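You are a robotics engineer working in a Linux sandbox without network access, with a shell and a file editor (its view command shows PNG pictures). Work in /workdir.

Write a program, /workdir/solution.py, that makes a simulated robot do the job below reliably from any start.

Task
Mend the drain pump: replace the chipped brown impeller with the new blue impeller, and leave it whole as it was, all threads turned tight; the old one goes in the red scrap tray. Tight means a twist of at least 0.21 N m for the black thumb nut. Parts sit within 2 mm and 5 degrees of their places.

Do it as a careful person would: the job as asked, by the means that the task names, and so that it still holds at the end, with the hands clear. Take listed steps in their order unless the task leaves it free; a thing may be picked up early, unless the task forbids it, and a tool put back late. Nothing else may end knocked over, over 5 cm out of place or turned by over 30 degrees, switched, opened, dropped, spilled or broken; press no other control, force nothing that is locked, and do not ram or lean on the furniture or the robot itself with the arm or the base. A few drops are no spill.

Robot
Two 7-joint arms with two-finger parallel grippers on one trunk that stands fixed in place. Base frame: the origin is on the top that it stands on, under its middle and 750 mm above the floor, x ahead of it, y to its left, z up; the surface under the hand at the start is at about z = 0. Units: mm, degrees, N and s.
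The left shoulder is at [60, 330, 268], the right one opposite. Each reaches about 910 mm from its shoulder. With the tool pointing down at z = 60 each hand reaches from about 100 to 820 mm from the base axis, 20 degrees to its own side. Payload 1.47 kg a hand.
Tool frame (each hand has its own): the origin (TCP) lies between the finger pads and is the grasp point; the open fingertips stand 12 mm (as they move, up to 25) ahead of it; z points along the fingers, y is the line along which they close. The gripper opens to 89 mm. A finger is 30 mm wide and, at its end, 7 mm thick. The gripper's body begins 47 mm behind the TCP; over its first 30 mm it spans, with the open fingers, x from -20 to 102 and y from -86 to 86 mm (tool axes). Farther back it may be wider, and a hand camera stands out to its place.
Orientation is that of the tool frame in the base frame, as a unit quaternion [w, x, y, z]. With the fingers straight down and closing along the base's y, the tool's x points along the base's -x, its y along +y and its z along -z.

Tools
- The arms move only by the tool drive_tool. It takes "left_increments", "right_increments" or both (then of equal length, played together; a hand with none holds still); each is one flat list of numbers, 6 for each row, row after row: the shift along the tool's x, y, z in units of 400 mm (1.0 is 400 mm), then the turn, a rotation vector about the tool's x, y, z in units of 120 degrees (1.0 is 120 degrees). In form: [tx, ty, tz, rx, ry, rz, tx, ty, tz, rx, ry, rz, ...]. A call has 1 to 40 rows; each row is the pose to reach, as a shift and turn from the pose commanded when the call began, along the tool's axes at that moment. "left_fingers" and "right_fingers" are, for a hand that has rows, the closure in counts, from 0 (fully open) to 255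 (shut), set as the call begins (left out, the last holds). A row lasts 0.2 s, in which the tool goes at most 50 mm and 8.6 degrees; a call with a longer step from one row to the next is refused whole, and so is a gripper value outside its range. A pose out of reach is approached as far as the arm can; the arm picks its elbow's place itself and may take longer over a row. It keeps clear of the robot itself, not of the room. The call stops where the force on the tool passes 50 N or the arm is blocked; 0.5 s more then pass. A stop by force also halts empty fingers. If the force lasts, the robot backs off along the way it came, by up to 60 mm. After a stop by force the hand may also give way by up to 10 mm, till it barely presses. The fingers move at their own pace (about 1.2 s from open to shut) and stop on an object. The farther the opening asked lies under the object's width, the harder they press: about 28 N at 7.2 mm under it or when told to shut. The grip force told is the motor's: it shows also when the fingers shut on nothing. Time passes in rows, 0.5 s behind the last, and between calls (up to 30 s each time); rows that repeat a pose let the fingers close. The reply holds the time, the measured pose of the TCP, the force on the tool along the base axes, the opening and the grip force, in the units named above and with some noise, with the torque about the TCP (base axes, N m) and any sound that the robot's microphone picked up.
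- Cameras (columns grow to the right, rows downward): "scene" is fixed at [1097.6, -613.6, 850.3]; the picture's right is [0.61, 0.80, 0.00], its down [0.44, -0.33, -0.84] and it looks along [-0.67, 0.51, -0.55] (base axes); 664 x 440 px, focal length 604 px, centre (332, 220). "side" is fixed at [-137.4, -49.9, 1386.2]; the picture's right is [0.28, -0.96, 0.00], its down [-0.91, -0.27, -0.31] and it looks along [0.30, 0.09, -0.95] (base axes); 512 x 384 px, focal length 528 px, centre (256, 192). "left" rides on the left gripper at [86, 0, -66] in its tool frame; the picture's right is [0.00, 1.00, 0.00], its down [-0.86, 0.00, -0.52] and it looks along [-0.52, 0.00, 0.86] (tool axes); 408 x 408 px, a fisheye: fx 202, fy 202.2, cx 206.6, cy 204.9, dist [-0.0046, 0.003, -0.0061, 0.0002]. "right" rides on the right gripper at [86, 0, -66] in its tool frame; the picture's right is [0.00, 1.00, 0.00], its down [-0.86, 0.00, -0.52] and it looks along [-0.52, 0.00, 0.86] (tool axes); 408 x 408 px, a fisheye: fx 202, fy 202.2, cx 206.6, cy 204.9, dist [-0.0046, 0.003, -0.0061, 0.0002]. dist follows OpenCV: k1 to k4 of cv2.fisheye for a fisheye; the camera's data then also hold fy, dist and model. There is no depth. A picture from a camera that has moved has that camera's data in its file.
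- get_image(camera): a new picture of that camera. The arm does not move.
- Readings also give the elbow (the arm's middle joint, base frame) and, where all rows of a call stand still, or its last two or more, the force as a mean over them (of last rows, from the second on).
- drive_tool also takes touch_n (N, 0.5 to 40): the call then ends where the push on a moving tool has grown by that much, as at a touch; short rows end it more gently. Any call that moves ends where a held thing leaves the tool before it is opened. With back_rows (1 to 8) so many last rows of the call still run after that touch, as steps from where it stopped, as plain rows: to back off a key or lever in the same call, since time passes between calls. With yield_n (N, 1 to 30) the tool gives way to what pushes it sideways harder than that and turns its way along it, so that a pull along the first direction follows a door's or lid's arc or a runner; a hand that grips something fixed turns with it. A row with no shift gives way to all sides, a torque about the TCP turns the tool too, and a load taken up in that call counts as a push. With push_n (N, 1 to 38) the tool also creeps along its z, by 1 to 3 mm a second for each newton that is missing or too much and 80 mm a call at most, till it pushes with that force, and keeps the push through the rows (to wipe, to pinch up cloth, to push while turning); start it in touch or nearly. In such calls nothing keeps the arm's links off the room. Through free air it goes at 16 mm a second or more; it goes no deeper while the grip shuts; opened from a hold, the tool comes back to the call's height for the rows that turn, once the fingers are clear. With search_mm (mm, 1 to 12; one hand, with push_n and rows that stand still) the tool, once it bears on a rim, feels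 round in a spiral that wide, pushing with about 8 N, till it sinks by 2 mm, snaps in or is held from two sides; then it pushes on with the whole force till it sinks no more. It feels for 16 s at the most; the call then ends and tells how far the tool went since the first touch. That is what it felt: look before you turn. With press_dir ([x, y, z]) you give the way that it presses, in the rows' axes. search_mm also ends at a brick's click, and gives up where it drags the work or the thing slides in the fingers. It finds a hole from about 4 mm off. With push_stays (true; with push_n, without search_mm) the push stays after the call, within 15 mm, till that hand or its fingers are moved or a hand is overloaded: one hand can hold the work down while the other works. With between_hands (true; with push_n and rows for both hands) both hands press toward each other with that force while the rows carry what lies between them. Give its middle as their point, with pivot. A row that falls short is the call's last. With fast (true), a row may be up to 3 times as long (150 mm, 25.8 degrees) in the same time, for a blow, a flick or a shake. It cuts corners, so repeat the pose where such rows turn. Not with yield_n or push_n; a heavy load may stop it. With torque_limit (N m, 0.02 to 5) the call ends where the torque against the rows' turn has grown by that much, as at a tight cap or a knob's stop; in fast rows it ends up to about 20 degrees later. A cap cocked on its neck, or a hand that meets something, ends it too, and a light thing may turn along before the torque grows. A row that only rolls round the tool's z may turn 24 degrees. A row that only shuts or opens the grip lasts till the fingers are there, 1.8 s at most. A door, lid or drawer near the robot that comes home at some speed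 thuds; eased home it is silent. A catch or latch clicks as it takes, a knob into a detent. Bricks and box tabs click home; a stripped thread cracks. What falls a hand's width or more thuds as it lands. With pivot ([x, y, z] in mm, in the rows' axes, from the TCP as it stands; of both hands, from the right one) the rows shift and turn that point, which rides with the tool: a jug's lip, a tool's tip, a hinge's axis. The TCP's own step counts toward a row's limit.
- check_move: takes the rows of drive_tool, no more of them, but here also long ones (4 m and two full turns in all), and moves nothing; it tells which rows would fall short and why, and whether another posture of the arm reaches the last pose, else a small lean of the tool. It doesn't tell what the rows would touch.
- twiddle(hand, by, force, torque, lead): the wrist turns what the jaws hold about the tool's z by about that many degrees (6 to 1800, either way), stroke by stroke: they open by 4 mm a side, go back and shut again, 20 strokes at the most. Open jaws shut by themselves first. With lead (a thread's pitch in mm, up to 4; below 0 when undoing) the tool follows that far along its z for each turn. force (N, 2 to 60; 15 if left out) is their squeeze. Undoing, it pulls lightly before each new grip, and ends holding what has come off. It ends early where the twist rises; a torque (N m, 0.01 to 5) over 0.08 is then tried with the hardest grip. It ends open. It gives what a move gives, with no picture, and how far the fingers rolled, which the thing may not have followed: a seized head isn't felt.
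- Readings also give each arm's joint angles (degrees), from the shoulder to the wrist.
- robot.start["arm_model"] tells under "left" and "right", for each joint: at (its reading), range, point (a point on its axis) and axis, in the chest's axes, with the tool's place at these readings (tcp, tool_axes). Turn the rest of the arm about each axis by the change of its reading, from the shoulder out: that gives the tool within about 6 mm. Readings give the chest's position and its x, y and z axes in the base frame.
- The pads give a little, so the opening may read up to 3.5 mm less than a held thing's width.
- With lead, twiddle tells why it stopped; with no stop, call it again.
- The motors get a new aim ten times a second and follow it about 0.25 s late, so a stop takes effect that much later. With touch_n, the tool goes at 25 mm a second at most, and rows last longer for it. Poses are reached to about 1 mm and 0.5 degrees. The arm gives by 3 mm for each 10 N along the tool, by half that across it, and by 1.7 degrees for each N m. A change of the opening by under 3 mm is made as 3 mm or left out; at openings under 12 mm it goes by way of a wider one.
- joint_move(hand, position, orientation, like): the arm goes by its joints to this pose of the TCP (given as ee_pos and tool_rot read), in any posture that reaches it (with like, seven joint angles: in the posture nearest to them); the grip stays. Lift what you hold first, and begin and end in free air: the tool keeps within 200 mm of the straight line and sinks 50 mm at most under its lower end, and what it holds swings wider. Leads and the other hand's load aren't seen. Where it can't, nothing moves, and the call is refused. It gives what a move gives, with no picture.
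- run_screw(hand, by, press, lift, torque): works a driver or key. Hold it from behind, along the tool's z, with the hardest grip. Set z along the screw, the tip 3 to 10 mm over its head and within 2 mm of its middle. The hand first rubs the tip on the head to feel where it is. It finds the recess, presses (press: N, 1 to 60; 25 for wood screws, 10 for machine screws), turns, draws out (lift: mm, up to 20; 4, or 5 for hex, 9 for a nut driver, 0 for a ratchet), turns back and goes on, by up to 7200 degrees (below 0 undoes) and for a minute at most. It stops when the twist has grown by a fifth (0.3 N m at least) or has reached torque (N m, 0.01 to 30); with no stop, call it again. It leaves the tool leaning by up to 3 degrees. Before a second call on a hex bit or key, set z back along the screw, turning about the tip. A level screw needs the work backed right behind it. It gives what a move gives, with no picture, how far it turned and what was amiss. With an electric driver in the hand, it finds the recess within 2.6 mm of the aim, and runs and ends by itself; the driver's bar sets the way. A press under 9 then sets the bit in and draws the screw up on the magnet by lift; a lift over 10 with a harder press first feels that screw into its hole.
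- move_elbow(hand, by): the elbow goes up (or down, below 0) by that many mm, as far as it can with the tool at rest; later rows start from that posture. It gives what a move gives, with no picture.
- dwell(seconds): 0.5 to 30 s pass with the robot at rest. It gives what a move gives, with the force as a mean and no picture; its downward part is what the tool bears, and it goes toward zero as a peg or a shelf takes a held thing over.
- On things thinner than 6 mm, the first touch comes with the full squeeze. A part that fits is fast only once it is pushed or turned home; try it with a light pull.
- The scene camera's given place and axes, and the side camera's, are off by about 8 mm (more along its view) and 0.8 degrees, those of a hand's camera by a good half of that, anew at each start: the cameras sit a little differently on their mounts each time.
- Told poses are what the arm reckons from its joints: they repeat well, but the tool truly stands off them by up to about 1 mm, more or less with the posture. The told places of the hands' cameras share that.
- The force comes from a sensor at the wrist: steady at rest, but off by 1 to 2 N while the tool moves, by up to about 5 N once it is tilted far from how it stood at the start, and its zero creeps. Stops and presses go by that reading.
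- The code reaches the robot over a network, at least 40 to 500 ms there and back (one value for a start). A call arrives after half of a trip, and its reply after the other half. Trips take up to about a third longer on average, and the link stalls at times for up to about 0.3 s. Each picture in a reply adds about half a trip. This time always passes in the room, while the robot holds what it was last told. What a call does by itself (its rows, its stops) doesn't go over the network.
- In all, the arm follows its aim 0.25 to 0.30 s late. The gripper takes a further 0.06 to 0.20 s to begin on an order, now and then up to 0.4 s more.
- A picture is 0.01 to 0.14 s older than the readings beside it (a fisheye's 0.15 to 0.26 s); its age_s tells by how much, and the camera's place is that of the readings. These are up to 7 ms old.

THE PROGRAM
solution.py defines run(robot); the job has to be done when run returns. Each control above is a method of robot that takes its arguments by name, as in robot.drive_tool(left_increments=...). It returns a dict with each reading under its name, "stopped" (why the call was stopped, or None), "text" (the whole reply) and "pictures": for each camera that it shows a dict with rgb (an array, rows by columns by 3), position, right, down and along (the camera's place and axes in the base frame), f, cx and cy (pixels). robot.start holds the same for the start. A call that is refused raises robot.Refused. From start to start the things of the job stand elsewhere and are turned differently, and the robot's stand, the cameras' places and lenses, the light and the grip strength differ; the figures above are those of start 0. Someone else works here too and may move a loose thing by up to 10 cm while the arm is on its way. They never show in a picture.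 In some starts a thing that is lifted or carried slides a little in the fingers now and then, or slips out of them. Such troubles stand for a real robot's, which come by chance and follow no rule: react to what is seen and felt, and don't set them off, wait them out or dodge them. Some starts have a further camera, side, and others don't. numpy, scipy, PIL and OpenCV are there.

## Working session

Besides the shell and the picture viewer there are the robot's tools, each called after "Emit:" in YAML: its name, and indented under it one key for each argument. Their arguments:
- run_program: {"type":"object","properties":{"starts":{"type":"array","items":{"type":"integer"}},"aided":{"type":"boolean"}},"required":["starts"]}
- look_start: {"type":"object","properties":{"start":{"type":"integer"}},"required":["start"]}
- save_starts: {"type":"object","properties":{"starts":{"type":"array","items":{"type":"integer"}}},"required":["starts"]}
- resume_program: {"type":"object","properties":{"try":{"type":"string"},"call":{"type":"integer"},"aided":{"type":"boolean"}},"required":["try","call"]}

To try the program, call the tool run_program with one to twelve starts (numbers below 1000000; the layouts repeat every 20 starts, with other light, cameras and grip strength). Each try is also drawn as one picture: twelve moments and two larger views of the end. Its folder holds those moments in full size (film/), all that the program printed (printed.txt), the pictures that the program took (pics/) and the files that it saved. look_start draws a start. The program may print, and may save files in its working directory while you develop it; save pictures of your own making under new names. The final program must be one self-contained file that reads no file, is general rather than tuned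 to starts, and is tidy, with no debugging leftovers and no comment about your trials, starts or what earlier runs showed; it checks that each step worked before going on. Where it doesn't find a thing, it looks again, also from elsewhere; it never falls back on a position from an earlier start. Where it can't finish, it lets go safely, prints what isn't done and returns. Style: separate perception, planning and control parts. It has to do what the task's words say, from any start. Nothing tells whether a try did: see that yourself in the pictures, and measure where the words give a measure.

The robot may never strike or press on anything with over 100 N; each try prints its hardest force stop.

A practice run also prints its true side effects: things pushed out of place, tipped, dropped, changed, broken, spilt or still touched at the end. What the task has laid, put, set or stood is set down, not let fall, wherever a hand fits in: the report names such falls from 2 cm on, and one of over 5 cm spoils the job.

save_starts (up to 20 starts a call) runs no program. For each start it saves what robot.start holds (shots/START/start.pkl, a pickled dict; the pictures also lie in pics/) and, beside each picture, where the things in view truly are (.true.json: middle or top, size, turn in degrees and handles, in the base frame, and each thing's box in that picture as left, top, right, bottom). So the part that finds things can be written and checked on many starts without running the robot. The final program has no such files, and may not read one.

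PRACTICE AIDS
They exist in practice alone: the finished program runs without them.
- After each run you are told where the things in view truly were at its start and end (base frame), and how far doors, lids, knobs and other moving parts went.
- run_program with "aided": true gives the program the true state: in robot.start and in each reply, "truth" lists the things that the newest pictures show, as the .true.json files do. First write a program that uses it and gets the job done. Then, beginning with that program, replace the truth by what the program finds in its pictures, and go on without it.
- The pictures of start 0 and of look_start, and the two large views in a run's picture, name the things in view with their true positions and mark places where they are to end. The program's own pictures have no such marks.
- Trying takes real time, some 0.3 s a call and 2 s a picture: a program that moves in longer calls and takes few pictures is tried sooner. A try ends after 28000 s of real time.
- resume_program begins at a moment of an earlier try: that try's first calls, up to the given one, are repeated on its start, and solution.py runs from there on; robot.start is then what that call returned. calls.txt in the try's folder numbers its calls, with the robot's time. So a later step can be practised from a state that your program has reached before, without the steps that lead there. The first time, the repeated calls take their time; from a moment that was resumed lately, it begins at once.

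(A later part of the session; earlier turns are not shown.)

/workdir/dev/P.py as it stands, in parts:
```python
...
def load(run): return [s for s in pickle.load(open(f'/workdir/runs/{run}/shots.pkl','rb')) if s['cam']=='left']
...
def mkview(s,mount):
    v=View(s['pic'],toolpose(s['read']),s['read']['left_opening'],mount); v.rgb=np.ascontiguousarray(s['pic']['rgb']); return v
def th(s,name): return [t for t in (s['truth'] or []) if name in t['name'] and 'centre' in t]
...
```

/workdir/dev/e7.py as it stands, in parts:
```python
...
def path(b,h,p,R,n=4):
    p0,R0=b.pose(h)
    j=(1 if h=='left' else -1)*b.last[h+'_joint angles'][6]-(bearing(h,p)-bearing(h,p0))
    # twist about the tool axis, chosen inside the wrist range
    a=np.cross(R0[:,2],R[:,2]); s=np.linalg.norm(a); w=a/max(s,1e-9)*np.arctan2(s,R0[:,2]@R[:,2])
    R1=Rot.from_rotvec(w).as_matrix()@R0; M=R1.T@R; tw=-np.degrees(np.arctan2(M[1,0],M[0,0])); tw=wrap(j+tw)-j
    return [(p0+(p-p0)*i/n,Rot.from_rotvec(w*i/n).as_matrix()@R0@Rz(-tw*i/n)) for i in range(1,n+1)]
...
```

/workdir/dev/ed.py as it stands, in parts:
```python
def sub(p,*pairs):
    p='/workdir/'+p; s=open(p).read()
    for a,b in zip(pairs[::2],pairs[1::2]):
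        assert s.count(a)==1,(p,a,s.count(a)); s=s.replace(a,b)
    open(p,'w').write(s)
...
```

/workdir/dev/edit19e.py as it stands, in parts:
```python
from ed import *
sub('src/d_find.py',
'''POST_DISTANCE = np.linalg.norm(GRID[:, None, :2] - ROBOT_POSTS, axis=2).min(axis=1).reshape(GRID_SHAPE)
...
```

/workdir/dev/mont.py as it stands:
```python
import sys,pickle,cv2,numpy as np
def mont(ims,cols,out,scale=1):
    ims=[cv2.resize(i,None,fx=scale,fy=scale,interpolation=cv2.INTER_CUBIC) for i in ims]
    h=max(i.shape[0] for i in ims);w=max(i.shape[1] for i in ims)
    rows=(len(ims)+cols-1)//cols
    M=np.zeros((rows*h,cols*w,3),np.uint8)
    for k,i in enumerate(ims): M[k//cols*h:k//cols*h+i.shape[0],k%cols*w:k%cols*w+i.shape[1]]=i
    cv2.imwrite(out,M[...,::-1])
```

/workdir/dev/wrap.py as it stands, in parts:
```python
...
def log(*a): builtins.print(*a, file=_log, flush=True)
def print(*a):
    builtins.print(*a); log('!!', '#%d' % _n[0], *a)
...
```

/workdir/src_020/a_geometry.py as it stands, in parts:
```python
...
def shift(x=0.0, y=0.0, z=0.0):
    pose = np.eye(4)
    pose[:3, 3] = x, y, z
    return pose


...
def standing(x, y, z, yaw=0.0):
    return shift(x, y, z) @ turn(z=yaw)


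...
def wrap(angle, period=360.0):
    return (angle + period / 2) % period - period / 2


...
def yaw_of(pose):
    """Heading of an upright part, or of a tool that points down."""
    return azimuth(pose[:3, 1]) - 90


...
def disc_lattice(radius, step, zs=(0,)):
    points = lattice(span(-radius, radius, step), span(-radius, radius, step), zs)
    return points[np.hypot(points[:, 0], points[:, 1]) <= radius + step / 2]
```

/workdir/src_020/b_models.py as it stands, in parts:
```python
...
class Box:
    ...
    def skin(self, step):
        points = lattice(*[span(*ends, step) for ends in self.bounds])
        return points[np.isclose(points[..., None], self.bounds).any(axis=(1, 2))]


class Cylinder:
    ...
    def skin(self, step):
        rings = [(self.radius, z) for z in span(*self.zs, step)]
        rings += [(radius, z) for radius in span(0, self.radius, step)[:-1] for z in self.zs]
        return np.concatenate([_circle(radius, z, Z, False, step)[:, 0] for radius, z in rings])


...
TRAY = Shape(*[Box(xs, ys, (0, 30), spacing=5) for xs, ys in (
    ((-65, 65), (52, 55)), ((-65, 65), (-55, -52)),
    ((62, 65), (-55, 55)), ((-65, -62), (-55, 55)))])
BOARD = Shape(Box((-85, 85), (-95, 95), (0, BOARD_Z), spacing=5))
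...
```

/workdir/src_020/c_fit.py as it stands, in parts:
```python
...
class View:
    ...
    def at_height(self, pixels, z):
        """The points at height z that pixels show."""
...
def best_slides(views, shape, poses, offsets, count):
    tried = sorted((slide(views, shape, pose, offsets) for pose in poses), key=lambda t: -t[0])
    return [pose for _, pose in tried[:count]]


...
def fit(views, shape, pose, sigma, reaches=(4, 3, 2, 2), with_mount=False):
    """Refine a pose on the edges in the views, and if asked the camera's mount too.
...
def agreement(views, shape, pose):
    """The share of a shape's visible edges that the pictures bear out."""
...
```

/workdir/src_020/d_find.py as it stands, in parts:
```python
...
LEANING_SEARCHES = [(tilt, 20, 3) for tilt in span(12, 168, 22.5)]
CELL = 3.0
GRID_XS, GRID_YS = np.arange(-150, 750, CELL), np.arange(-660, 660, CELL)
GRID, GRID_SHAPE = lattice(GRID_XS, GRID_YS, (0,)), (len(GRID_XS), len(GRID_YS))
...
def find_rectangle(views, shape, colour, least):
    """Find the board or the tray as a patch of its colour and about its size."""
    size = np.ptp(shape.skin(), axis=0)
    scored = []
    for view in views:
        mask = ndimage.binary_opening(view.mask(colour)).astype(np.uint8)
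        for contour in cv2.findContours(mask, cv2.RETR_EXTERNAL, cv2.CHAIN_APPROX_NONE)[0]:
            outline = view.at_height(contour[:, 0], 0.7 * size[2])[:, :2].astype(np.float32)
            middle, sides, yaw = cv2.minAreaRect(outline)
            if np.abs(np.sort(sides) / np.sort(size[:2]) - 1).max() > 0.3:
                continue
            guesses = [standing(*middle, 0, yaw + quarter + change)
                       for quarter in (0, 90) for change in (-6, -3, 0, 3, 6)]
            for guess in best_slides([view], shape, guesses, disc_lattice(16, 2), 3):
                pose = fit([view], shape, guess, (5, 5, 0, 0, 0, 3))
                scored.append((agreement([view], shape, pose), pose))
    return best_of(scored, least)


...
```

View /workdir/v/m.png

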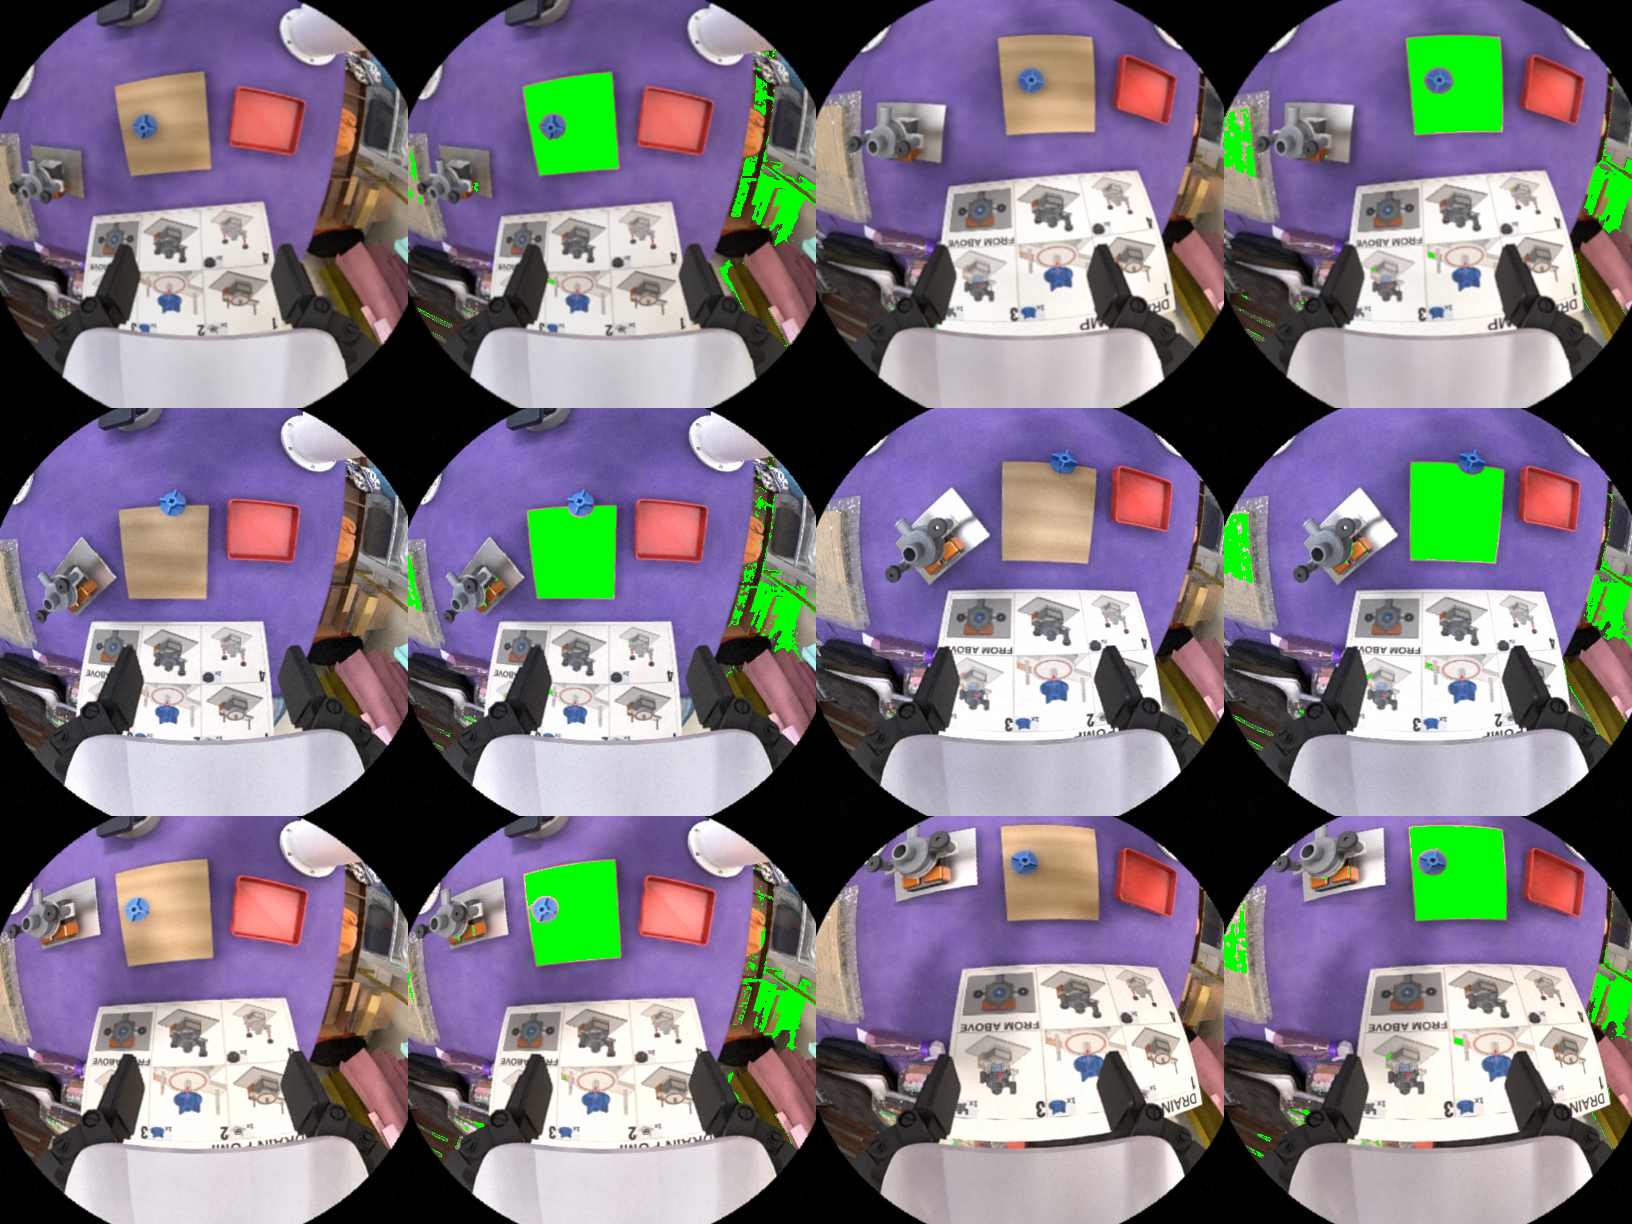

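```bash
cd /workdir/dev; cat > t34.py <<'E'
from P import *
from multiprocessing import Pool
def rect(views, shape, colour, zs, sz):
    size = np.ptp(shape.skin(), axis=0)
    scored = []
    for view in views:
        mask = ndimage.binary_opening(view.mask(colour)).astype(np.uint8)
        for contour in cv2.findContours(mask, cv2.RETR_EXTERNAL, cv2.CHAIN_APPROX_NONE)[0]:
            outline = view.at_height(contour[:, 0], 0.7 * size[2])[:, :2].astype(np.float32)
            middle, sides, yaw = cv2.minAreaRect(outline)
            if np.abs(np.sort(sides) / np.sort(size[:2]) - 1).max() > 0.3:
                continue
            guesses = [standing(*middle, 0, yaw + quarter + change)
                       for quarter in (0, 90) for change in (-6, -3, 0, 3, 6)]
            for guess in best_slides([view], shape, guesses, disc_lattice(16, 2, zs), 3):
                pose = fit([view], shape, guess, (5, 5, sz, 0, 0, 3))
                scored.append((agreement([view], shape, pose), pose))
    return sorted(scored,key=lambda p:-p[0])
def one(run):
    S=load(run); vs=[mkview(s,np.zeros(6)) for s in S[:2]]
    tb=[t for s in S[:6] for t in th(s,'board')]; tt=[t for s in S[:6] for t in th(s,'scrap tray')]
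    o=run
    m=[l for l in open(f'/workdir/runs/{run}/log.txt') if 'mount [' in l]
    o+=' '+(m[-1].split('mount ')[1].split(']')[0] if m else '-').ljust(44)
    for shape,col,t in ((BOARD,'wood',tb),(TRAY,'red',tt)):
        for zs,sz in (((0,),0),((-12,-6,0,6,12),8)):
            sc=rect(vs,shape,col,zs,sz)
            if not sc: o+=' none'; continue
            a,p=sc[0]; c=np.array(t[0]['centre'][:2]) if t else p[:2,3]
            wrong=[s for s,q in sc if np.linalg.norm(q[:2,3]-c)>25 or (t and abs(wrap(yaw_of(q)-t[0]['yaw'],180))>20)]
            o+=' | %.2f z%3d e%2d w%.2f'%(a,p[2,3],np.linalg.norm(p[:2,3]-c),max(wrong,default=0))
    return o
if __name__=='__main__':
    runs=[os.path.basename(d) for d in sorted(glob.glob('/workdir/runs/01[789]_*')+glob.glob('/workdir/runs/020_*'))]
    with Pool(2) as P: print('\n'.join(P.map(one,runs)))
E
python3 t34.py
```

```text
017_start0 [-0.96, -3.06, -3.81, -0.18, 0.35, 0.36      | 0.85 z  0 e 3 w0.00 | 0.91 z -2 e 4 w0.00 | 0.61 z  0 e 6 w0.00 | 0.67 z -8 e 4 w0.00
017_start13 [0.24, 6.54, 0.71, -0.17, 0.11, 0.19         | 0.73 z  0 e 6 w0.46 | 0.91 z -4 e 5 w0.44 | 0.69 z  0 e 8 w0.00 | 0.70 z -7 e 7 w0.00
017_start15 [-0.34, 3.85, 3.99, -0.91, -0.12, -0.17      | 0.83 z  0 e11 w0.58 | 0.90 z -3 e11 w0.59 | 0.66 z  0 e 8 w0.00 | 0.67 z -2 e10 w0.00
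017_start16 [-5.35, -3.74, 3.03, 0.42, -0.09, -0.21      | 0.85 z  0 e 6 w0.00 | 0.91 z  2 e 6 w0.00 | 0.65 z  0 e14 w0.00 | 0.65 z -1 e15 w0.00
017_start18 [-3.9, -0.93, 6.55, -0.33, -0.18, 0.35       | 0.78 z  0 e 5 w0.48 | 0.91 z  3 e 6 w0.57 | 0.70 z  0 e 8 w0.00 | 0.77 z  5 e 7 w0.00
017_start19 [1.62, 0.56, 0.7, -0.26, -0.01, -0.45        | 0.86 z  0 e 1 w0.51 | 0.91 z -2 e 3 w0.53 | 0.72 z  0 e 1 w0.00 | 0.72 z  0 e 1 w0.00
017_start24 [0.55, -1.16, 11.97, -0.4, 0.14, -0.01       | 0.61 z  0 e 4 w0.00 | 0.88 z  9 e 8 w0.00 | 0.72 z  0 e 5 w0.00 | 0.78 z 12 e 7 w0.00
017_start3 [-2.0, -1.56, 0.99, 0.21, 0.26, 0.63         | 0.91 z  0 e 4 w0.00 | 0.91 z  0 e 4 w0.00 | 0.74 z  0 e 0 w0.00 | 0.75 z -1 e 1 w0.00
017_start34 [-0.15, 0.82, -4.12, 0.06, 0.46, 0.14        | 0.80 z  0 e 4 w0.31 | 0.90 z -3 e 4 w0.32 | 0.64 z  0 e 5 w0.00 | 0.70 z -4 e 4 w0.00
017_start37 [-0.53, -2.89, -5.68, -0.52, -0.17, 0.15     | 0.60 z  0 e 1 w0.00 | 0.87 z -6 e 3 w0.00 | 0.69 z  0 e 1 w0.00 | 0.76 z -5 e 3 w0.00
017_start8 [1.19, 3.08, 3.34, 0.35, -0.2, -0.07         | 0.87 z  0 e 2 w0.00 | 0.88 z  0 e 2 w0.00 | 0.69 z  0 e 6 w0.00 | 0.71 z  4 e 3 w0.00
017_start9 [2.91, 3.02, 1.48, -0.12, -0.09, -0.29       | 0.86 z  0 e 3 w0.00 | 0.91 z -2 e 4 w0.00 | 0.71 z  0 e 4 w0.00 | 0.72 z -2 e 3 w0.00
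018_start3 [-2.13, -1.5, 1.01, 0.23, 0.28, 0.62         | 0.91 z  0 e 4 w0.00 | 0.91 z  0 e 4 w0.00 | 0.73 z  0 e 0 w0.00 | 0.73 z -1 e 0 w0.00
018_start41 [-0.23, -0.48, 14.67, -0.04, 0.2, 0.16       | 0.53 z  0 e 8 w0.00 | 0.91 z 12 e 8 w0.00 | 0.66 z  0 e 6 w0.00 | 0.66 z  0 e 6 w0.00
018_start42 [-1.08, 0.5, 9.01, -0.31, 0.09, 0.14         | 0.70 z  0 e 8 w0.00 | 0.90 z  6 e 7 w0.00 | 0.61 z  0 e10 w0.00 | 0.63 z  6 e 9 w0.00
018_start44 [-1.28, 0.31, -0.9, -0.21, 0.49, -0.03       | 0.83 z  0 e 2 w0.00 | 0.89 z -2 e 3 w0.00 | 0.79 z  0 e 2 w0.00 | 0.82 z -2 e 2 w0.00
018_start45 [-1.61, 0.25, 9.02, 0.08, 0.61, -0.75        | 0.84 z  0 e 3 w0.52 | 0.91 z  5 e 5 w0.51 | 0.69 z  0 e 9 w0.00 | 0.69 z  1 e 8 w0.00
018_start46 [-0.21, -1.07, 0.03, -0.41, -0.07, -0.51     | 0.87 z  0 e 2 w0.00 | 0.91 z -2 e 3 w0.00 | 0.75 z  0 e 3 w0.00 | 0.75 z  0 e 3 w0.00
018_start47 [0.27, -0.66, 12.18, 0.0, 0.06, 0.23         | 0.59 z  0 e 5 w0.00 | 0.90 z  9 e 5 w0.00 | 0.68 z  0 e10 w0.00 | 0.70 z  7 e 3 w0.00
018_start50 [0.18, -3.19, -6.87, -0.07, -0.38, -0.17     | 0.66 z  0 e 6 w0.00 | 0.91 z -7 e 7 w0.00 | 0.65 z  0 e 5 w0.00 | 0.74 z-16 e12 w0.00
018_start51 [3.22, 1.42, -1.63, -0.05, -0.07, -0.12      | 0.75 z  0 e 3 w0.44 | 0.87 z -3 e 3 w0.46 | 0.65 z  0 e 3 w0.00 | 0.69 z -4 e 1 w0.00
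018_start52 [1.65, -0.22, 3.05, -0.18, -0.28, -0.31      | 0.87 z  0 e 2 w0.00 | 0.87 z  0 e 2 w0.00 | 0.67 z  0 e 3 w0.00 | 0.69 z -2 e 3 w0.00
018_start54 [-3.57, 1.05, -5.54, -0.34, 0.08, 0.08       | 0.64 z  0 e 2 w0.51 | 0.90 z -6 e 1 w0.53 | 0.64 z  0 e 1 w0.00 | 0.68 z -4 e 2 w0.00
018_start57 [-4.31, -5.47, -4.98, -0.42, 0.4, -0.41      | 0.76 z  0 e 4 w0.47 | 0.88 z -4 e 5 w0.49 | 0.72 z  0 e 6 w0.00 | 0.76 z -3 e 7 w0.00
019_start41 [-2.01, 2.58, 10.0, -0.18, 0.68, 0.81        | 0.52 z  0 e 8 w0.00 | 0.91 z 12 e 8 w0.00 | 0.66 z  0 e 6 w0.00 | 0.65 z  0 e 6 w0.00
019_start52 [1.13, -0.04, 3.18, -0.11, -0.17, -0.29      | 0.87 z  0 e 2 w0.00 | 0.87 z  0 e 2 w0.00 | 0.68 z  0 e 2 w0.00 | 0.70 z -2 e 3 w0.00
019_start60 [2.26, -5.49, -9.18, 0.28, -0.0, 0.13        | 0.71 z  0 e12 w0.38 | 0.91 z -5 e12 w0.39 | 0.56 z  0 e14 w0.00 | 0.61 z -9 e13 w0.00
019_start66 [0.4, -0.2, -1.33, -0.06, 0.34, -0.39        | 0.87 z  0 e 2 w0.00 | 0.90 z -2 e 2 w0.00 | 0.74 z  0 e 2 w0.00 | 0.76 z -3 e 1 w0.00
019_start67 [-3.62, 2.65, -5.23, -0.18, 0.07, 0.96       | 0.59 z  0 e 1 w0.00 | 0.90 z -6 e 1 w0.00 | 0.54 z  0 e 5 w0.00 | 0.68 z-17 e 3 w0.00
019_start68 [1.1, -0.91, 4.65, -0.27, -0.04, 0.22        | 0.82 z  0 e 4 w0.00 | 0.88 z  2 e 4 w0.00 | 0.69 z  0 e 6 w0.00 | 0.70 z  4 e 5 w0.00
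019_start69 [-0.28, 3.04, -7.95, 0.61, 0.6, 0.73         | 0.57 z  0 e 8 w0.46 | 0.89 z -7 e 9 w0.52 | 0.55 z  0 e11 w0.00 | 0.72 z-14 e 7 w0.00
019_start73 [-3.15, 0.44, 9.01, -0.73, 0.35, 0.28        | 0.88 z  0 e10 w0.00 | 0.91 z  4 e 9 w0.00 | 0.73 z  0 e11 w0.00 | 0.74 z -4 e11 w0.00
019_start75 [-0.1, -0.64, 0.97, -0.65, 0.32, 0.3         | 0.82 z  0 e 5 w0.55 | 0.88 z -7 e 4 w0.55 | 0.64 z  0 e 6 w0.00 | 0.71 z -8 e 5 w0.00
019_start76 [1.51, 0.77, -2.96, -0.32, -0.2, 0.23        | 0.66 z  0 e 2 w0.42 | 0.91 z -6 e 2 w0.48 | 0.55 z  0 e 4 w0.00 | 0.71 z-10 e 0 w0.00
019_start78 [-0.12, -1.32, -0.75, 0.13, -0.31, -0.14     | 0.88 z  0 e 3 w0.50 | 0.91 z -1 e 3 w0.56 | 0.76 z  0 e 3 w0.00 | 0.76 z  0 e 3 w0.00
019_start79 [-2.42, -0.18, 1.59, -0.6, 0.2, 0.4          | 0.91 z  0 e 4 w0.00 | 0.91 z  0 e 4 w0.00 | 0.61 z  0 e 5 w0.00 | 0.68 z-12 e 5 w0.00
020_start41 [-0.11, -0.34, 14.89, -0.0, 0.17, 0.13       | 0.53 z  0 e 8 w0.00 | 0.91 z 12 e 8 w0.00 | 0.66 z  0 e 6 w0.00 | 0.63 z  4 e 9 w0.00
020_start67 [-3.29, 2.34, -5.36, -0.27, -0.02, 0.95      | 0.58 z  0 e 0 w0.00 | 0.91 z -6 e 1 w0.00 | 0.56 z  0 e 4 w0.00 | 0.68 z-20 e 4 w0.00
020_start75 [-0.07, -0.74, 0.89, -0.67, 0.32, 0.3        | 0.83 z  0 e 5 w0.62 | 0.88 z -6 e 4 w0.64 | 0.64 z  0 e 6 w0.00 | 0.72 z-10 e 7 w0.00
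020_start76 [1.24, 0.27, -3.02, -0.45, -0.16, 0.26       | 0.70 z  0 e 2 w0.42 | 0.91 z -5 e 3 w0.49 | 0.57 z  0 e 4 w0.00 | 0.71 z-11 e 1 w0.00
020_start81 [-1.74, 5.12, 4.14, 0.06, -0.12, -0.05       | 0.89 z  0 e 5 w0.45 | 0.89 z  0 e 5 w0.45 | 0.69 z  0 e 6 w0.00 | 0.70 z  1 e 6 w0.00
020_start83 [0.2, -2.65, 2.28, 0.02, 0.24, -0.03         | 0.90 z  0 e 2 w0.54 | 0.92 z  1 e 3 w0.55 | 0.76 z  0 e 0 w0.00 | 0.76 z  0 e 0 w0.00
020_start84 [3.55, 4.07, 6.75, 0.02, 0.07, -0.03         | 0.87 z  0 e 8 w0.00 | 0.88 z  1 e 8 w0.00 | 0.73 z  0 e 7 w0.00 | 0.73 z -8 e 3 w0.00
020_start88 [2.31, -2.82, -1.67, 0.1, 0.25, -0.02        | 0.86 z  0 e 5 w0.00 | 0.88 z -1 e 5 w0.00 | 0.67 z  0 e 4 w0.00 | 0.66 z  0 e 4 w0.00
020_start90 -                                            | 0.48 z  0 e10 w0.48 | 0.91 z-10 e 9 w0.47 | 0.62 z  0 e 9 w0.00 | 0.74 z-19 e11 w0.00
020_start93 [0.33, 3.91, 3.96, -0.09, 0.29, 0.23         | 0.91 z  0 e 6 w0.00 | 0.91 z  0 e 6 w0.00 | 0.74 z  0 e 6 w0.00 | 0.75 z -1 e 5 w0.00
020_start95 [-0.95, 5.77, -4.0, -0.05, 1.32, -0.12       | 0.62 z  0 e 9 w0.54 | 0.89 z -7 e 9 w0.57 | 0.53 z  0 e24 w0.53 | 0.69 z-21 e 5 w0.00
020_start97 -                                            | 0.58 z  0 e 1 w0.00 | 0.88 z -7 e 3 w0.00 | 0.62 z  0 e 3 w0.00 | 0.73 z-12 e 3 w0.00
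```

```bash
cd /workdir/dev; cat > edit24.py <<'E'
from ed import *
sub('src/d_find.py',
'''            for guess in best_slides([view], shape, guesses, disc_lattice(16, 2), 3):
                pose = fit([view], shape, guess, (5, 5, 0, 0, 0, 3))
                scored.append((agreement([view], shape, pose), pose))
''','''            for guess in best_slides([view], shape, guesses, disc_lattice(16, 2, HEIGHT_ERRORS), 3):
                pose = fit([view], shape, guess, (5, 5, 8, 0, 0, 3))
                scored.append((agreement([view], shape, pose), shift(z=-pose[2, 3]) @ pose))
''',
'''CELL = 3.0
''','''# A camera that sits off its told place makes things seem higher or lower than they stand.
HEIGHT_ERRORS = (-12, -6, 0, 6, 12)
CELL = 3.0
''')
E
python3 edit24.py; cd ..; grep -n '!!\|^==' runs/020_start93/log.txt; cat dev/lg.sh
```

```text
1:== make room for the left arm #0 w0
7:== find the pump, the board and the tray #5 w12
34:== find the blue impeller #21 w72
48:== take off the first thumb nut #31 w93
86:== take off the second thumb nut #60 w517
124:== take off the cover #89 w962
147:== put the brown impeller in the scrap tray #107 w1020
207:== fit the blue impeller #159 w1188
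263:== put the cover back #202 w1296
281:!! #215 Trying to put the cover back: the hand can't get at the place of the cover.
283:!! #216 Trying to put the cover back: the cover slipped out of the fingers.
323:!! #246 Trying to put the cover back: the hand can't get at the place of the cover.
380:== screw on the first thumb nut #288 w1530
448:== screw on the second thumb nut #341 w1978
514:== check that the first thumb nut is still tight #392 w2374
528:== take the hands clear #401 w2413
531:!! #403 The pump is mended.
#!/bin/bash
# lg.sh run from to : log lines between call numbers, without passing checks
awk -v a=$2 -v b=$3 '/^#[0-9]+/{n=substr($1,2)+0} n>=a&&n<=b' /workdir/runs/$1/log.txt | grep -v "every row is in reach" | sed -e 's/left_fingers/fg/; s/touch_n/tn/; s/ Tz -\?[0-9.]*//; s/; the commanded pose is now the measured one//' | cut -c1-${4:-200}
```

```bash
cd /workdir; dev/lg.sh 020_start93 202 290 250
```

```text
#202 pic36 motor 238,-147,59 -142 0; blue 238,-148,82 128 0; cover 340,64,34 60 0; nut 188,-48,9 -105 0; nut 348,-48,9 149 0; brown 281,292,14 0 0
  * follow_pump [237.3 -147.6 0.0] y-142.1 t0.0ag 0.87 0.1s
  * find_on_pegs blue impeller 0.7ag 0.76 0.1s
== put the cover back #202 w1296
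#204 t770 w1300 drive L11  -> [270.8 39.5 114.8] y-150.1 t179.6 F [-0.2, 0.1, -0.2] op 61.7 J 44 9 81  
#205 pic37 motor 238,-147,59 -142 0; blue 238,-148,82 128 0; cover 340,64,34 60 0; nut 188,-48,9 -105 0; nut 348,-48,9 149 0; brown 281,292,14 0 0
#206 t773 w1302 drive L7  -> [328.6 72.3 114.4] y-150.1 t180.0 F [-0.3, 0.1, -0.5] op 61.7 J 39 4 73  
#207 pic38 motor 238,-147,59 -142 0; blue 238,-148,82 128 0; cover 340,64,34 60 0; nut 188,-48,9 -105 0; nut 348,-48,9 149 0; brown 281,292,14 0 0
  * sight_part cover[[346, 84, 50]] 0.1s
  * find_part cover[329.1 72.7 8.0] y60.1 t0.0ag 0.74 0.69 3.6s
#209 t781 w1312 drive L6 fg=127.0 -> [328.8 73.1 108.2] y-150.1 t180.0 F [-0.1, 0.1, -0.1] op 44.9 J 39 4 73  
#210 pic39 motor 238,-147,59 -142 0; blue 238,-148,82 128 0; cover 340,64,34 60 0; nut 188,-48,9 -105 0; nut 348,-48,9 149 0; brown 281,292,14 0 0
  * follow_part cover[329.1 72.7 8.0] y60.1 t0.0ag 0.74 0.69 0.69 0.3s
#211 t784 w1316 drive L8 tn=6.0 -> [329.2 73.4 69.7] y-149.6 t180.0 F [-0.2, 0.0, -0.3] op 44.9 J 39 4 74  
#212 t786 w1317 drive L1 fg=255.0 -> [329.2 73.3 70.1] y-149.6 t179.9 F [-0.1, 0.0, -0.1] op 28.1 J 39 4 74  
#213 pic40 motor 238,-147,59 -142 0; blue 238,-148,82 128 0; cover 340,64,34 60 0; nut 188,-48,9 -105 0; nut 348,-48,9 149 0; brown 281,292,14 0 0
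  * find_in_hand cover slid=False [-0.5 0.4 62.1] y150.3 t179.9 -> [-0.7 -0.0 62.1] y150.5 t179.7 ag 0.66 world [328.7 73.0 8.0] y59.9 t0.4 0.2s
#214 t788 w1321 drive L4 tn=10.0 -> [329.2 72.4 85.4] y-149.6 t179.8 F [0.0, 0.1, -0.2] op 27.7 J 39 4 73  
#215 check l 18 left hand would fall short: row 15, 16, 17, 18 (row 15: the arm would meet the robot's body; short by 3.0 mm and 58.0 degrees; another posture of the arm reaches the last pose)
!! #215 Trying to put the cover back: the hand can't get at the place of the cover.
#216 t790 w1324 drive L10 tn=12.0 -> [329.2 72.6 86.1] y-149.6 t179.9 F [0.0, 0.0, -0.1] op 0.0 J 39 4 73  row 1: the held thing left the tool
!! #216 Trying to put the cover back: the cover slipped out of the fingers.
#217 t793 w1327 drive L10 tn=12.0 -> [329.1 72.5 136.7] y-149.6 t179.9 F [-0.2, 0.1, -0.3] op 0.0 J 39 4 73  
#218 t796 w1330 drive L11  -> [330.1 140.3 340.0] y-141.6 t179.9 F [0.0, 0.1, -0.2] op 0.0 J 35 0 73  
#219 t797 w1331 joint L0 position=[330.0, 140.0, 340.0] like=[35.0, -29.0, 0.0, 125.0, 0.0, 83.0, 73.3] -> [330.1 140.4 340.0] y-141.6 t179.9 F [-0.2, 0.1, -0.2] op 0.0 J 33 1 72  
#220 t802 w1336 drive L20  -> [310.2 -18.9 310.4] y79.1 t179.8 F [-0.2, 0.2, -0.3] op 0.0 J 57 -2 -46  
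#221 t806 w1340 drive L14  -> [298.4 -110.4 310.4] y-0.3 t179.8 F [-0.3, 0.2, -0.2] op 0.0 J 60 1 -118  
#222 pic41 motor 238,-147,59 -142 0; blue 238,-148,82 128 0; cover 337,62,34 57 0; nut 188,-48,9 -105 0; nut 348,-48,9 149 0; brown 281,292,14 0 0
#223 t810 w1345 drive L12  -> [299.8 129.9 309.3] y-0.3 t179.9 F [-0.2, -0.1, -0.3] op 0.0 J 55 -12 -133  
#224 pic42 motor 238,-147,59 -142 0; blue 238,-148,82 128 0; cover 337,62,34 57 0; nut 188,-48,9 -105 0; nut 348,-48,9 149 0; brown 281,292,14 0 0
  * find_pump [237.8 -148.4 0.0] y-142.2 t0.0ag 0.85 0.73 1.8s
  * find_rectangle wood[288.1 85.7 0.0] y101.7 t0.0ag 0.80 0.88 0.1s
  * find_rectangle red[259.3 292.8 0.0] y90.2 t0.0ag 0.65 0.74 0.1s
  * find_leaflet [456.4 117.6 0.0] y-2.7 t0.0ag 0.88 0.86 0.4s
#225 check l 18 left hand would fall short: row 14, 15, 16, 17, 18 (row 14: joint 1, 2, 7 at its end (1 is at the shoulder); short by 1.0 mm and 56.0 degrees; another posture of the arm reaches the last pose)
#226 check l 29 left hand would fall short: row 26, 27, 28, 29 (row 26: joint 1, 2, 7 at its end (1 is at the shoulder); short by 3.0 mm and 63.0 degrees; another posture of the arm reaches the last pose)
#227 check l 20 left hand would fall short: row 14, 15, 16, 17, 18, 19, 20 (row 14: joint 1, 2, 7 at its end (1 is at the shoulder); short by 2.0 mm and 60.0 degrees; another posture of the arm reaches the last pose)
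#229 t820 w1362 drive L20  -> [285.1 101.6 230.2] y134.7 t179.8 F [-0.2, 0.2, -0.4] op 0.0 J 29 14 -7  
#230 t822 w1364 drive L5  -> [283.5 97.9 229.8] y149.9 t179.8 F [-0.1, 0.1, -0.2] op 0.0 J 26 17 7  
#231 pic43 motor 238,-147,59 -142 0; blue 238,-148,82 128 0; cover 337,62,34 57 0; nut 188,-48,9 -105 0; nut 348,-48,9 149 0; brown 281,292,14 0 0
#232 t825 w1368 drive L8  -> [386.7 38.7 229.9] y149.9 t179.8 F [-0.4, 0.2, -0.4] op 0.0 J 21 19 9  
#233 pic44 motor 238,-147,59 -142 0; blue 238,-148,82 128 0; cover 337,62,34 57 0; nut 188,-48,9 -105 0; nut 348,-48,9 149 0; brown 281,292,14 0 0
  * sight_part cover[[332, 69, 22], [255, -106, 26], [311, -134, 10], [473, 90, 46], [483, 244, 50]] 0.1s
#235 t830 w1374 drive L14  -> [274.2 34.7 110.3] y-149.8 t179.8 F [-0.2, 0.2, -0.2] op 0.0 J 25 28 78  
#236 pic45 motor 238,-147,59 -142 0; blue 238,-148,82 128 0; cover 337,62,34 57 0; nut 188,-48,9 -105 0; nut 348,-48,9 149 0; brown 281,292,14 0 0
#237 t833 w1378 drive L7  -> [331.5 68.9 110.9] y-149.8 t179.8 F [-0.5, -0.1, -0.3] op 0.0 J 20 23 70  
#238 pic46 motor 238,-147,59 -142 0; blue 238,-148,82 128 0; cover 337,62,34 57 0; nut 188,-48,9 -105 0; nut 348,-48,9 149 0; brown 281,292,14 0 0
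  * sight_part cover[[345, 82, 42], [347, 58, 18]] 0.1s
  * find_part cover[327.4 71.8 8.0] y57.3 t0.0ag 0.74 0.62 3.2s
#240 t842 w1390 drive L17 fg=127.0 -> [327.3 71.9 107.8] y-62.7 t179.8 F [-0.3, 0.0, -0.5] op 44.6 J 13 30 155  
#241 pic47 motor 238,-147,59 -142 0; blue 238,-148,82 128 0; cover 337,62,34 57 0; nut 188,-48,9 -105 0; nut 348,-48,9 149 0; brown 281,292,14 0 0
  * follow_part cover[327.5 71.8 8.0] y57.2 t0.0ag 0.75 0.60 0.65 0.2s
#242 t846 w1394 drive L8 tn=6.0 -> [327.7 71.7 70.2] y-62.7 t179.8 F [-0.2, 0.1, -0.3] op 44.6 J 12 31 159  
#243 t848 w1396 drive L1 fg=255.0 -> [327.8 71.8 70.0] y-62.7 t179.8 F [-0.1, 0.2, -0.2] op 28.1 J 12 31 159  
#244 pic48 motor 238,-147,59 -142 0; blue 238,-148,82 128 0; cover 338,62,34 57 0; nut 188,-48,9 -105 0; nut 348,-48,9 149 0; brown 281,292,14 0 0
  * find_in_hand cover slid=False [0.2 -0.0 62.0] y-119.9 t179.8 -> [0.4 0.2 62.0] y-119.8 t179.5 ag 0.72 world [327.7 72.0 8.0] y57.1 t0.3 0.1s
#245 t850 w1400 drive L4 tn=10.0 -> [327.6 71.4 85.2] y-62.7 t179.8 F [-0.3, 0.1, -0.9] op 28.1 J 13 31 157  
#246 check l 18 left hand would fall short: row 15, 16, 17, 18 (row 15: the arm would meet the robot's body; short by 8.0 mm and 147.0 degrees; another posture of the arm reaches the last pose)
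!! #246 Trying to put the cover back: the hand can't get at the place of the cover.
#247 t854 w1407 drive L10 tn=12.0 -> [327.7 71.6 135.1] y-62.7 t179.8 F [-0.2, 0.3, -1.1] op 28.1 J 14 29 154  
#248 t857 w1411 drive L12  -> [330.0 139.9 130.9] y-75.1 t179.9 F [-0.4, 0.1, -0.9] op 28.1 J 15 19 132  
#249 t858 w1413 joint L0 position=[330.0, 140.0, 130.56] like=[35.0, -29.0, 0.0, 125.0, 0.0, 83.0, 140.0] -> [330.2 139.9 130.7] y-75.0 t179.8 F [0.1, 0.2, -0.7] op 28.1 J 5 30 128  
#251 t863 w1420 drive L15  -> [286.8 82.2 98.5] y-149.6 t179.8 F [-0.4, 0.3, -0.9] op 28.1 J 20 27 70  
#252 t867 w1426 drive L20 tn=3.5 -> [287.4 81.3 70.0] y-149.5 t179.8 F [-0.3, 0.1, 0.1] op 28.1 J 19 29 72  row 16: TOUCH
#253 t868 w1428 drive L1 fg=129.0 -> [287.4 81.3 69.9] y-149.5 t179.8 F [-0.2, 0.2, -0.3] op 43.9 J 19 29 72  
#254 t870 w1430 drive L4  -> [287.1 81.8 107.9] y-149.5 t180.0 F [-0.3, 0.2, -0.5] op 43.9 J 20 27 69  
#255 t874 w1433 drive L12  -> [330.0 139.4 340.3] y-145.7 t179.9 F [-0.2, 0.1, -0.6] op 43.9 J 15 14 61  
#256 t875 w1434 joint L0 position=[330.0, 140.0, 340.0] like=[35.0, -29.0, 0.0, 125.0, 0.0, 83.0, 69.6] -> [329.8 140.5 339.9] y-145.7 t179.9 F [-0.1, 0.3, -0.7] op 43.9 J 33 1 68  
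#257 t880 w1439 drive L20  -> [310.8 -23.0 310.7] y75.0 t179.7 F [-0.4, 0.3, -0.3] op 43.9 J 58 -3 -49  
#258 t884 w1442 drive L13  -> [300.7 -111.0 311.1] y0.3 t179.8 F [-0.3, 0.3, -0.3] op 43.9 J 61 0 -118  
#259 pic49 motor 238,-147,59 -142 0; blue 238,-148,82 128 0; cover 279,72,34 -30 0; nut 188,-48,9 -105 0; nut 348,-48,9 149 0; brown 281,292,14 0 0
#260 t888 w1446 drive L12  -> [300.5 130.0 310.0] y0.3 t179.8 F [-0.3, 0.2, -0.4] op 43.9 J 56 -12 -132  
#261 pic50 motor 238,-147,59 -142 0; blue 238,-148,82 128 0; cover 279,72,34 -30 0; nut 188,-48,9 -105 0; nut 348,-48,9 149 0; brown 281,292,14 0 0
  * find_pump [237.7 -148.0 0.0] y-142.0 t0.0ag 0.84 0.73 1.8s
  * find_rectangle wood[287.8 85.7 0.0] y101.6 t0.0ag 0.77 0.90 0.1s
  * find_rectangle red[259.0 292.9 0.0] y90.4 t0.0ag 0.61 0.74 0.1s
  * find_leaflet [456.1 117.5 0.0] y-2.7 t0.0ag 0.87 0.86 0.4s
#262 check l 18 left hand would fall short: row 14, 15, 16, 17, 18 (row 14: joint 2, 7 at its end (1 is at the shoulder); short by 1.0 mm and 67.0 degrees; another posture of the arm reaches the last pose)
#264 t897 w1458 drive L20  -> [245.0 96.1 115.3] y126.1 t179.8 F [-0.3, 0.1, -0.3] op 43.9 J 37 14 -8  
#265 t900 w1461 drive L10  -> [221.2 80.8 115.0] y-180.0 t179.8 F [-0.4, 0.1, -0.3] op 43.9 J 31 28 44  
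#266 pic51 motor 238,-147,59 -142 0; blue 238,-148,82 128 0; cover 279,72,34 -30 0; nut 188,-48,9 -105 0; nut 348,-48,9 149 0; brown 281,292,14 0 0
#267 t903 w1465 drive L7  -> [288.6 81.8 115.3] y-180.0 t179.8 F [-0.3, 0.1, -0.4] op 43.9 J 23 24 39  
#268 pic52 motor 238,-147,59 -142 0; blue 238,-148,82 128 0; cover 279,72,34 -30 0; nut 188,-48,9 -105 0; nut 348,-48,9 149 0; brown 281,292,14 0 0
  * sight_part cover[[309, 81, 38]] 0.1s
  * find_part cover[287.9 81.5 8.0] y-30.2 t0.0ag 0.77 0.70 3.6s
#270 t911 w1475 drive L9 fg=127.0 -> [288.1 81.4 107.8] y-150.1 t179.9 F [-0.2, 0.0, -0.2] op 43.9 J 18 29 68  
#271 pic53 motor 238,-147,59 -142 0; blue 238,-148,82 128 0; cover 279,72,34 -30 0; nut 188,-48,9 -105 0; nut 348,-48,9 149 0; brown 281,292,14 0 0
  * follow_part cover[287.8 81.5 8.0] y-30.2 t0.0ag 0.77 0.71 0.68 0.3s
#272 t914 w1479 drive L8 tn=6.0 -> [288.0 81.3 70.1] y-150.2 t179.9 F [-0.2, -0.1, -0.4] op 43.9 J 17 31 71  
#273 t916 w1481 drive L1 fg=255.0 -> [288.1 81.4 70.3] y-150.2 t179.8 F [-0.2, -0.1, -0.3] op 28.1 J 17 31 71  
#274 pic54 motor 238,-147,59 -142 0; blue 238,-148,82 128 0; cover 279,71,34 -30 0; nut 188,-48,9 -105 0; nut 348,-48,9 149 0; brown 281,292,14 0 0
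  * find_in_hand cover slid=False [-0.3 -0.4 62.3] y-120.0 t179.8 -> [-0.5 -0.1 62.3] y-120.0 t179.6 ag 0.75 world [287.8 81.2 8.0] y-30.2 t0.5 0.2s
#275 t918 w1486 drive L4 tn=10.0 -> [288.2 81.3 85.3] y-150.2 t179.8 F [-0.3, 0.0, -0.9] op 28.1 J 17 30 69  
#277 t924 w1495 drive L20  -> [252.3 -82.1 201.4] y130.3 t179.9 F [-0.1, 0.1, -0.7] op 28.1 J 29 35 14  
#278 t926 w1499 drive L8  -> [238.1 -149.0 201.4] y98.2 t179.7 F [-0.2, 0.0, -0.7] op 28.1 J 33 38 -6  
#279 pic55 motor 238,-147,59 -142 0; blue 238,-148,82 128 0; cover 233,-135,166 -142 0; nut 188,-48,9 -105 0; nut 348,-48,9 149 0; brown 281,292,14 0 0
  * find_in_hand cover slid=True [-0.5 -0.1 62.3] y-120.0 t179.6 -> [-0.5 -0.2 61.9] y-119.9 t179.2 ag 0.71 world [238.1 -148.2 139.5] y-141.9 t0.5 0.1s
  * follow_pump [237.9 -148.0 0.0] y-142.0 t0.0ag 0.86 0.1s
#280 t929 w1503 drive L4 tn=3.5 -> [237.4 -149.5 186.2] y98.2 t179.2 F [-0.1, 0.1, -0.7] op 28.1 J 34 38 -5  
#281 pic56 motor 238,-147,59 -142 0; blue 238,-148,82 128 0; cover 232,-135,150 -142 1; nut 188,-48,9 -105 0; nut 348,-48,9 149 0; brown 281,292,14 0 0
  * find_in_hand cover slid=True [-0.5 -0.2 61.9] y-119.9 t179.2 -> [-0.5 -0.0 62.1] y-119.9 t179.1 ag 0.69 world [237.0 -148.2 124.1] y-141.9 t0.2 0.2s
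  * follow_pump [237.6 -148.0 0.0] y-142.0 t0.0ag 0.84 0.1s
#282 t931 w1507 drive L2  -> [237.4 -149.4 184.0] y98.2 t179.2 F [-0.2, 0.0, -0.8] op 28.1 J 34 38 -5  
#283 t940 w1521 drive L39 tn=8.0 -> [237.6 -149.3 134.4] y98.2 t179.2 F [0.0, 0.2, 0.4] op 28.1 J 35 36 -2  row 39: TOUCH
#284 t942 w1523 drive L1 fg=129.0 -> [237.6 -149.3 134.3] y98.2 t179.2 F [0.0, -0.2, -0.2] op 43.9 J 35 36 -2  
#285 t943 w1525 drive L4  -> [237.2 -149.5 172.5] y98.2 t179.2 F [-0.3, -0.2, -0.4] op 43.9 J 34 38 -4  
#287 t948 w1529 drive L15 fg=127.0 -> [237.5 -147.7 172.1] y172.7 t179.7 F [-0.1, -0.1, -0.2] op 43.9 J 42 29 67  
#288 pic57 motor 238,-147,59 -142 0; blue 238,-148,82 128 0; cover 232,-136,98 -142 0; nut 188,-48,9 -105 0; nut 348,-48,9 149 0; brown 281,292,14 0 0
  * follow_pump [237.7 -147.8 0.0] y-141.9 t0.0ag 0.83 0.1s
  * find_on_pegs cover -0.2ag 0.67 0.1s
== screw on the first thumb nut #288 w1530
#290 t952 w1533 drive L10  -> [287.5 -13.8 81.0] y150.2 t179.7 F [-0.4, 0.0, -0.3] op 43.9 J 31 25 28  
```

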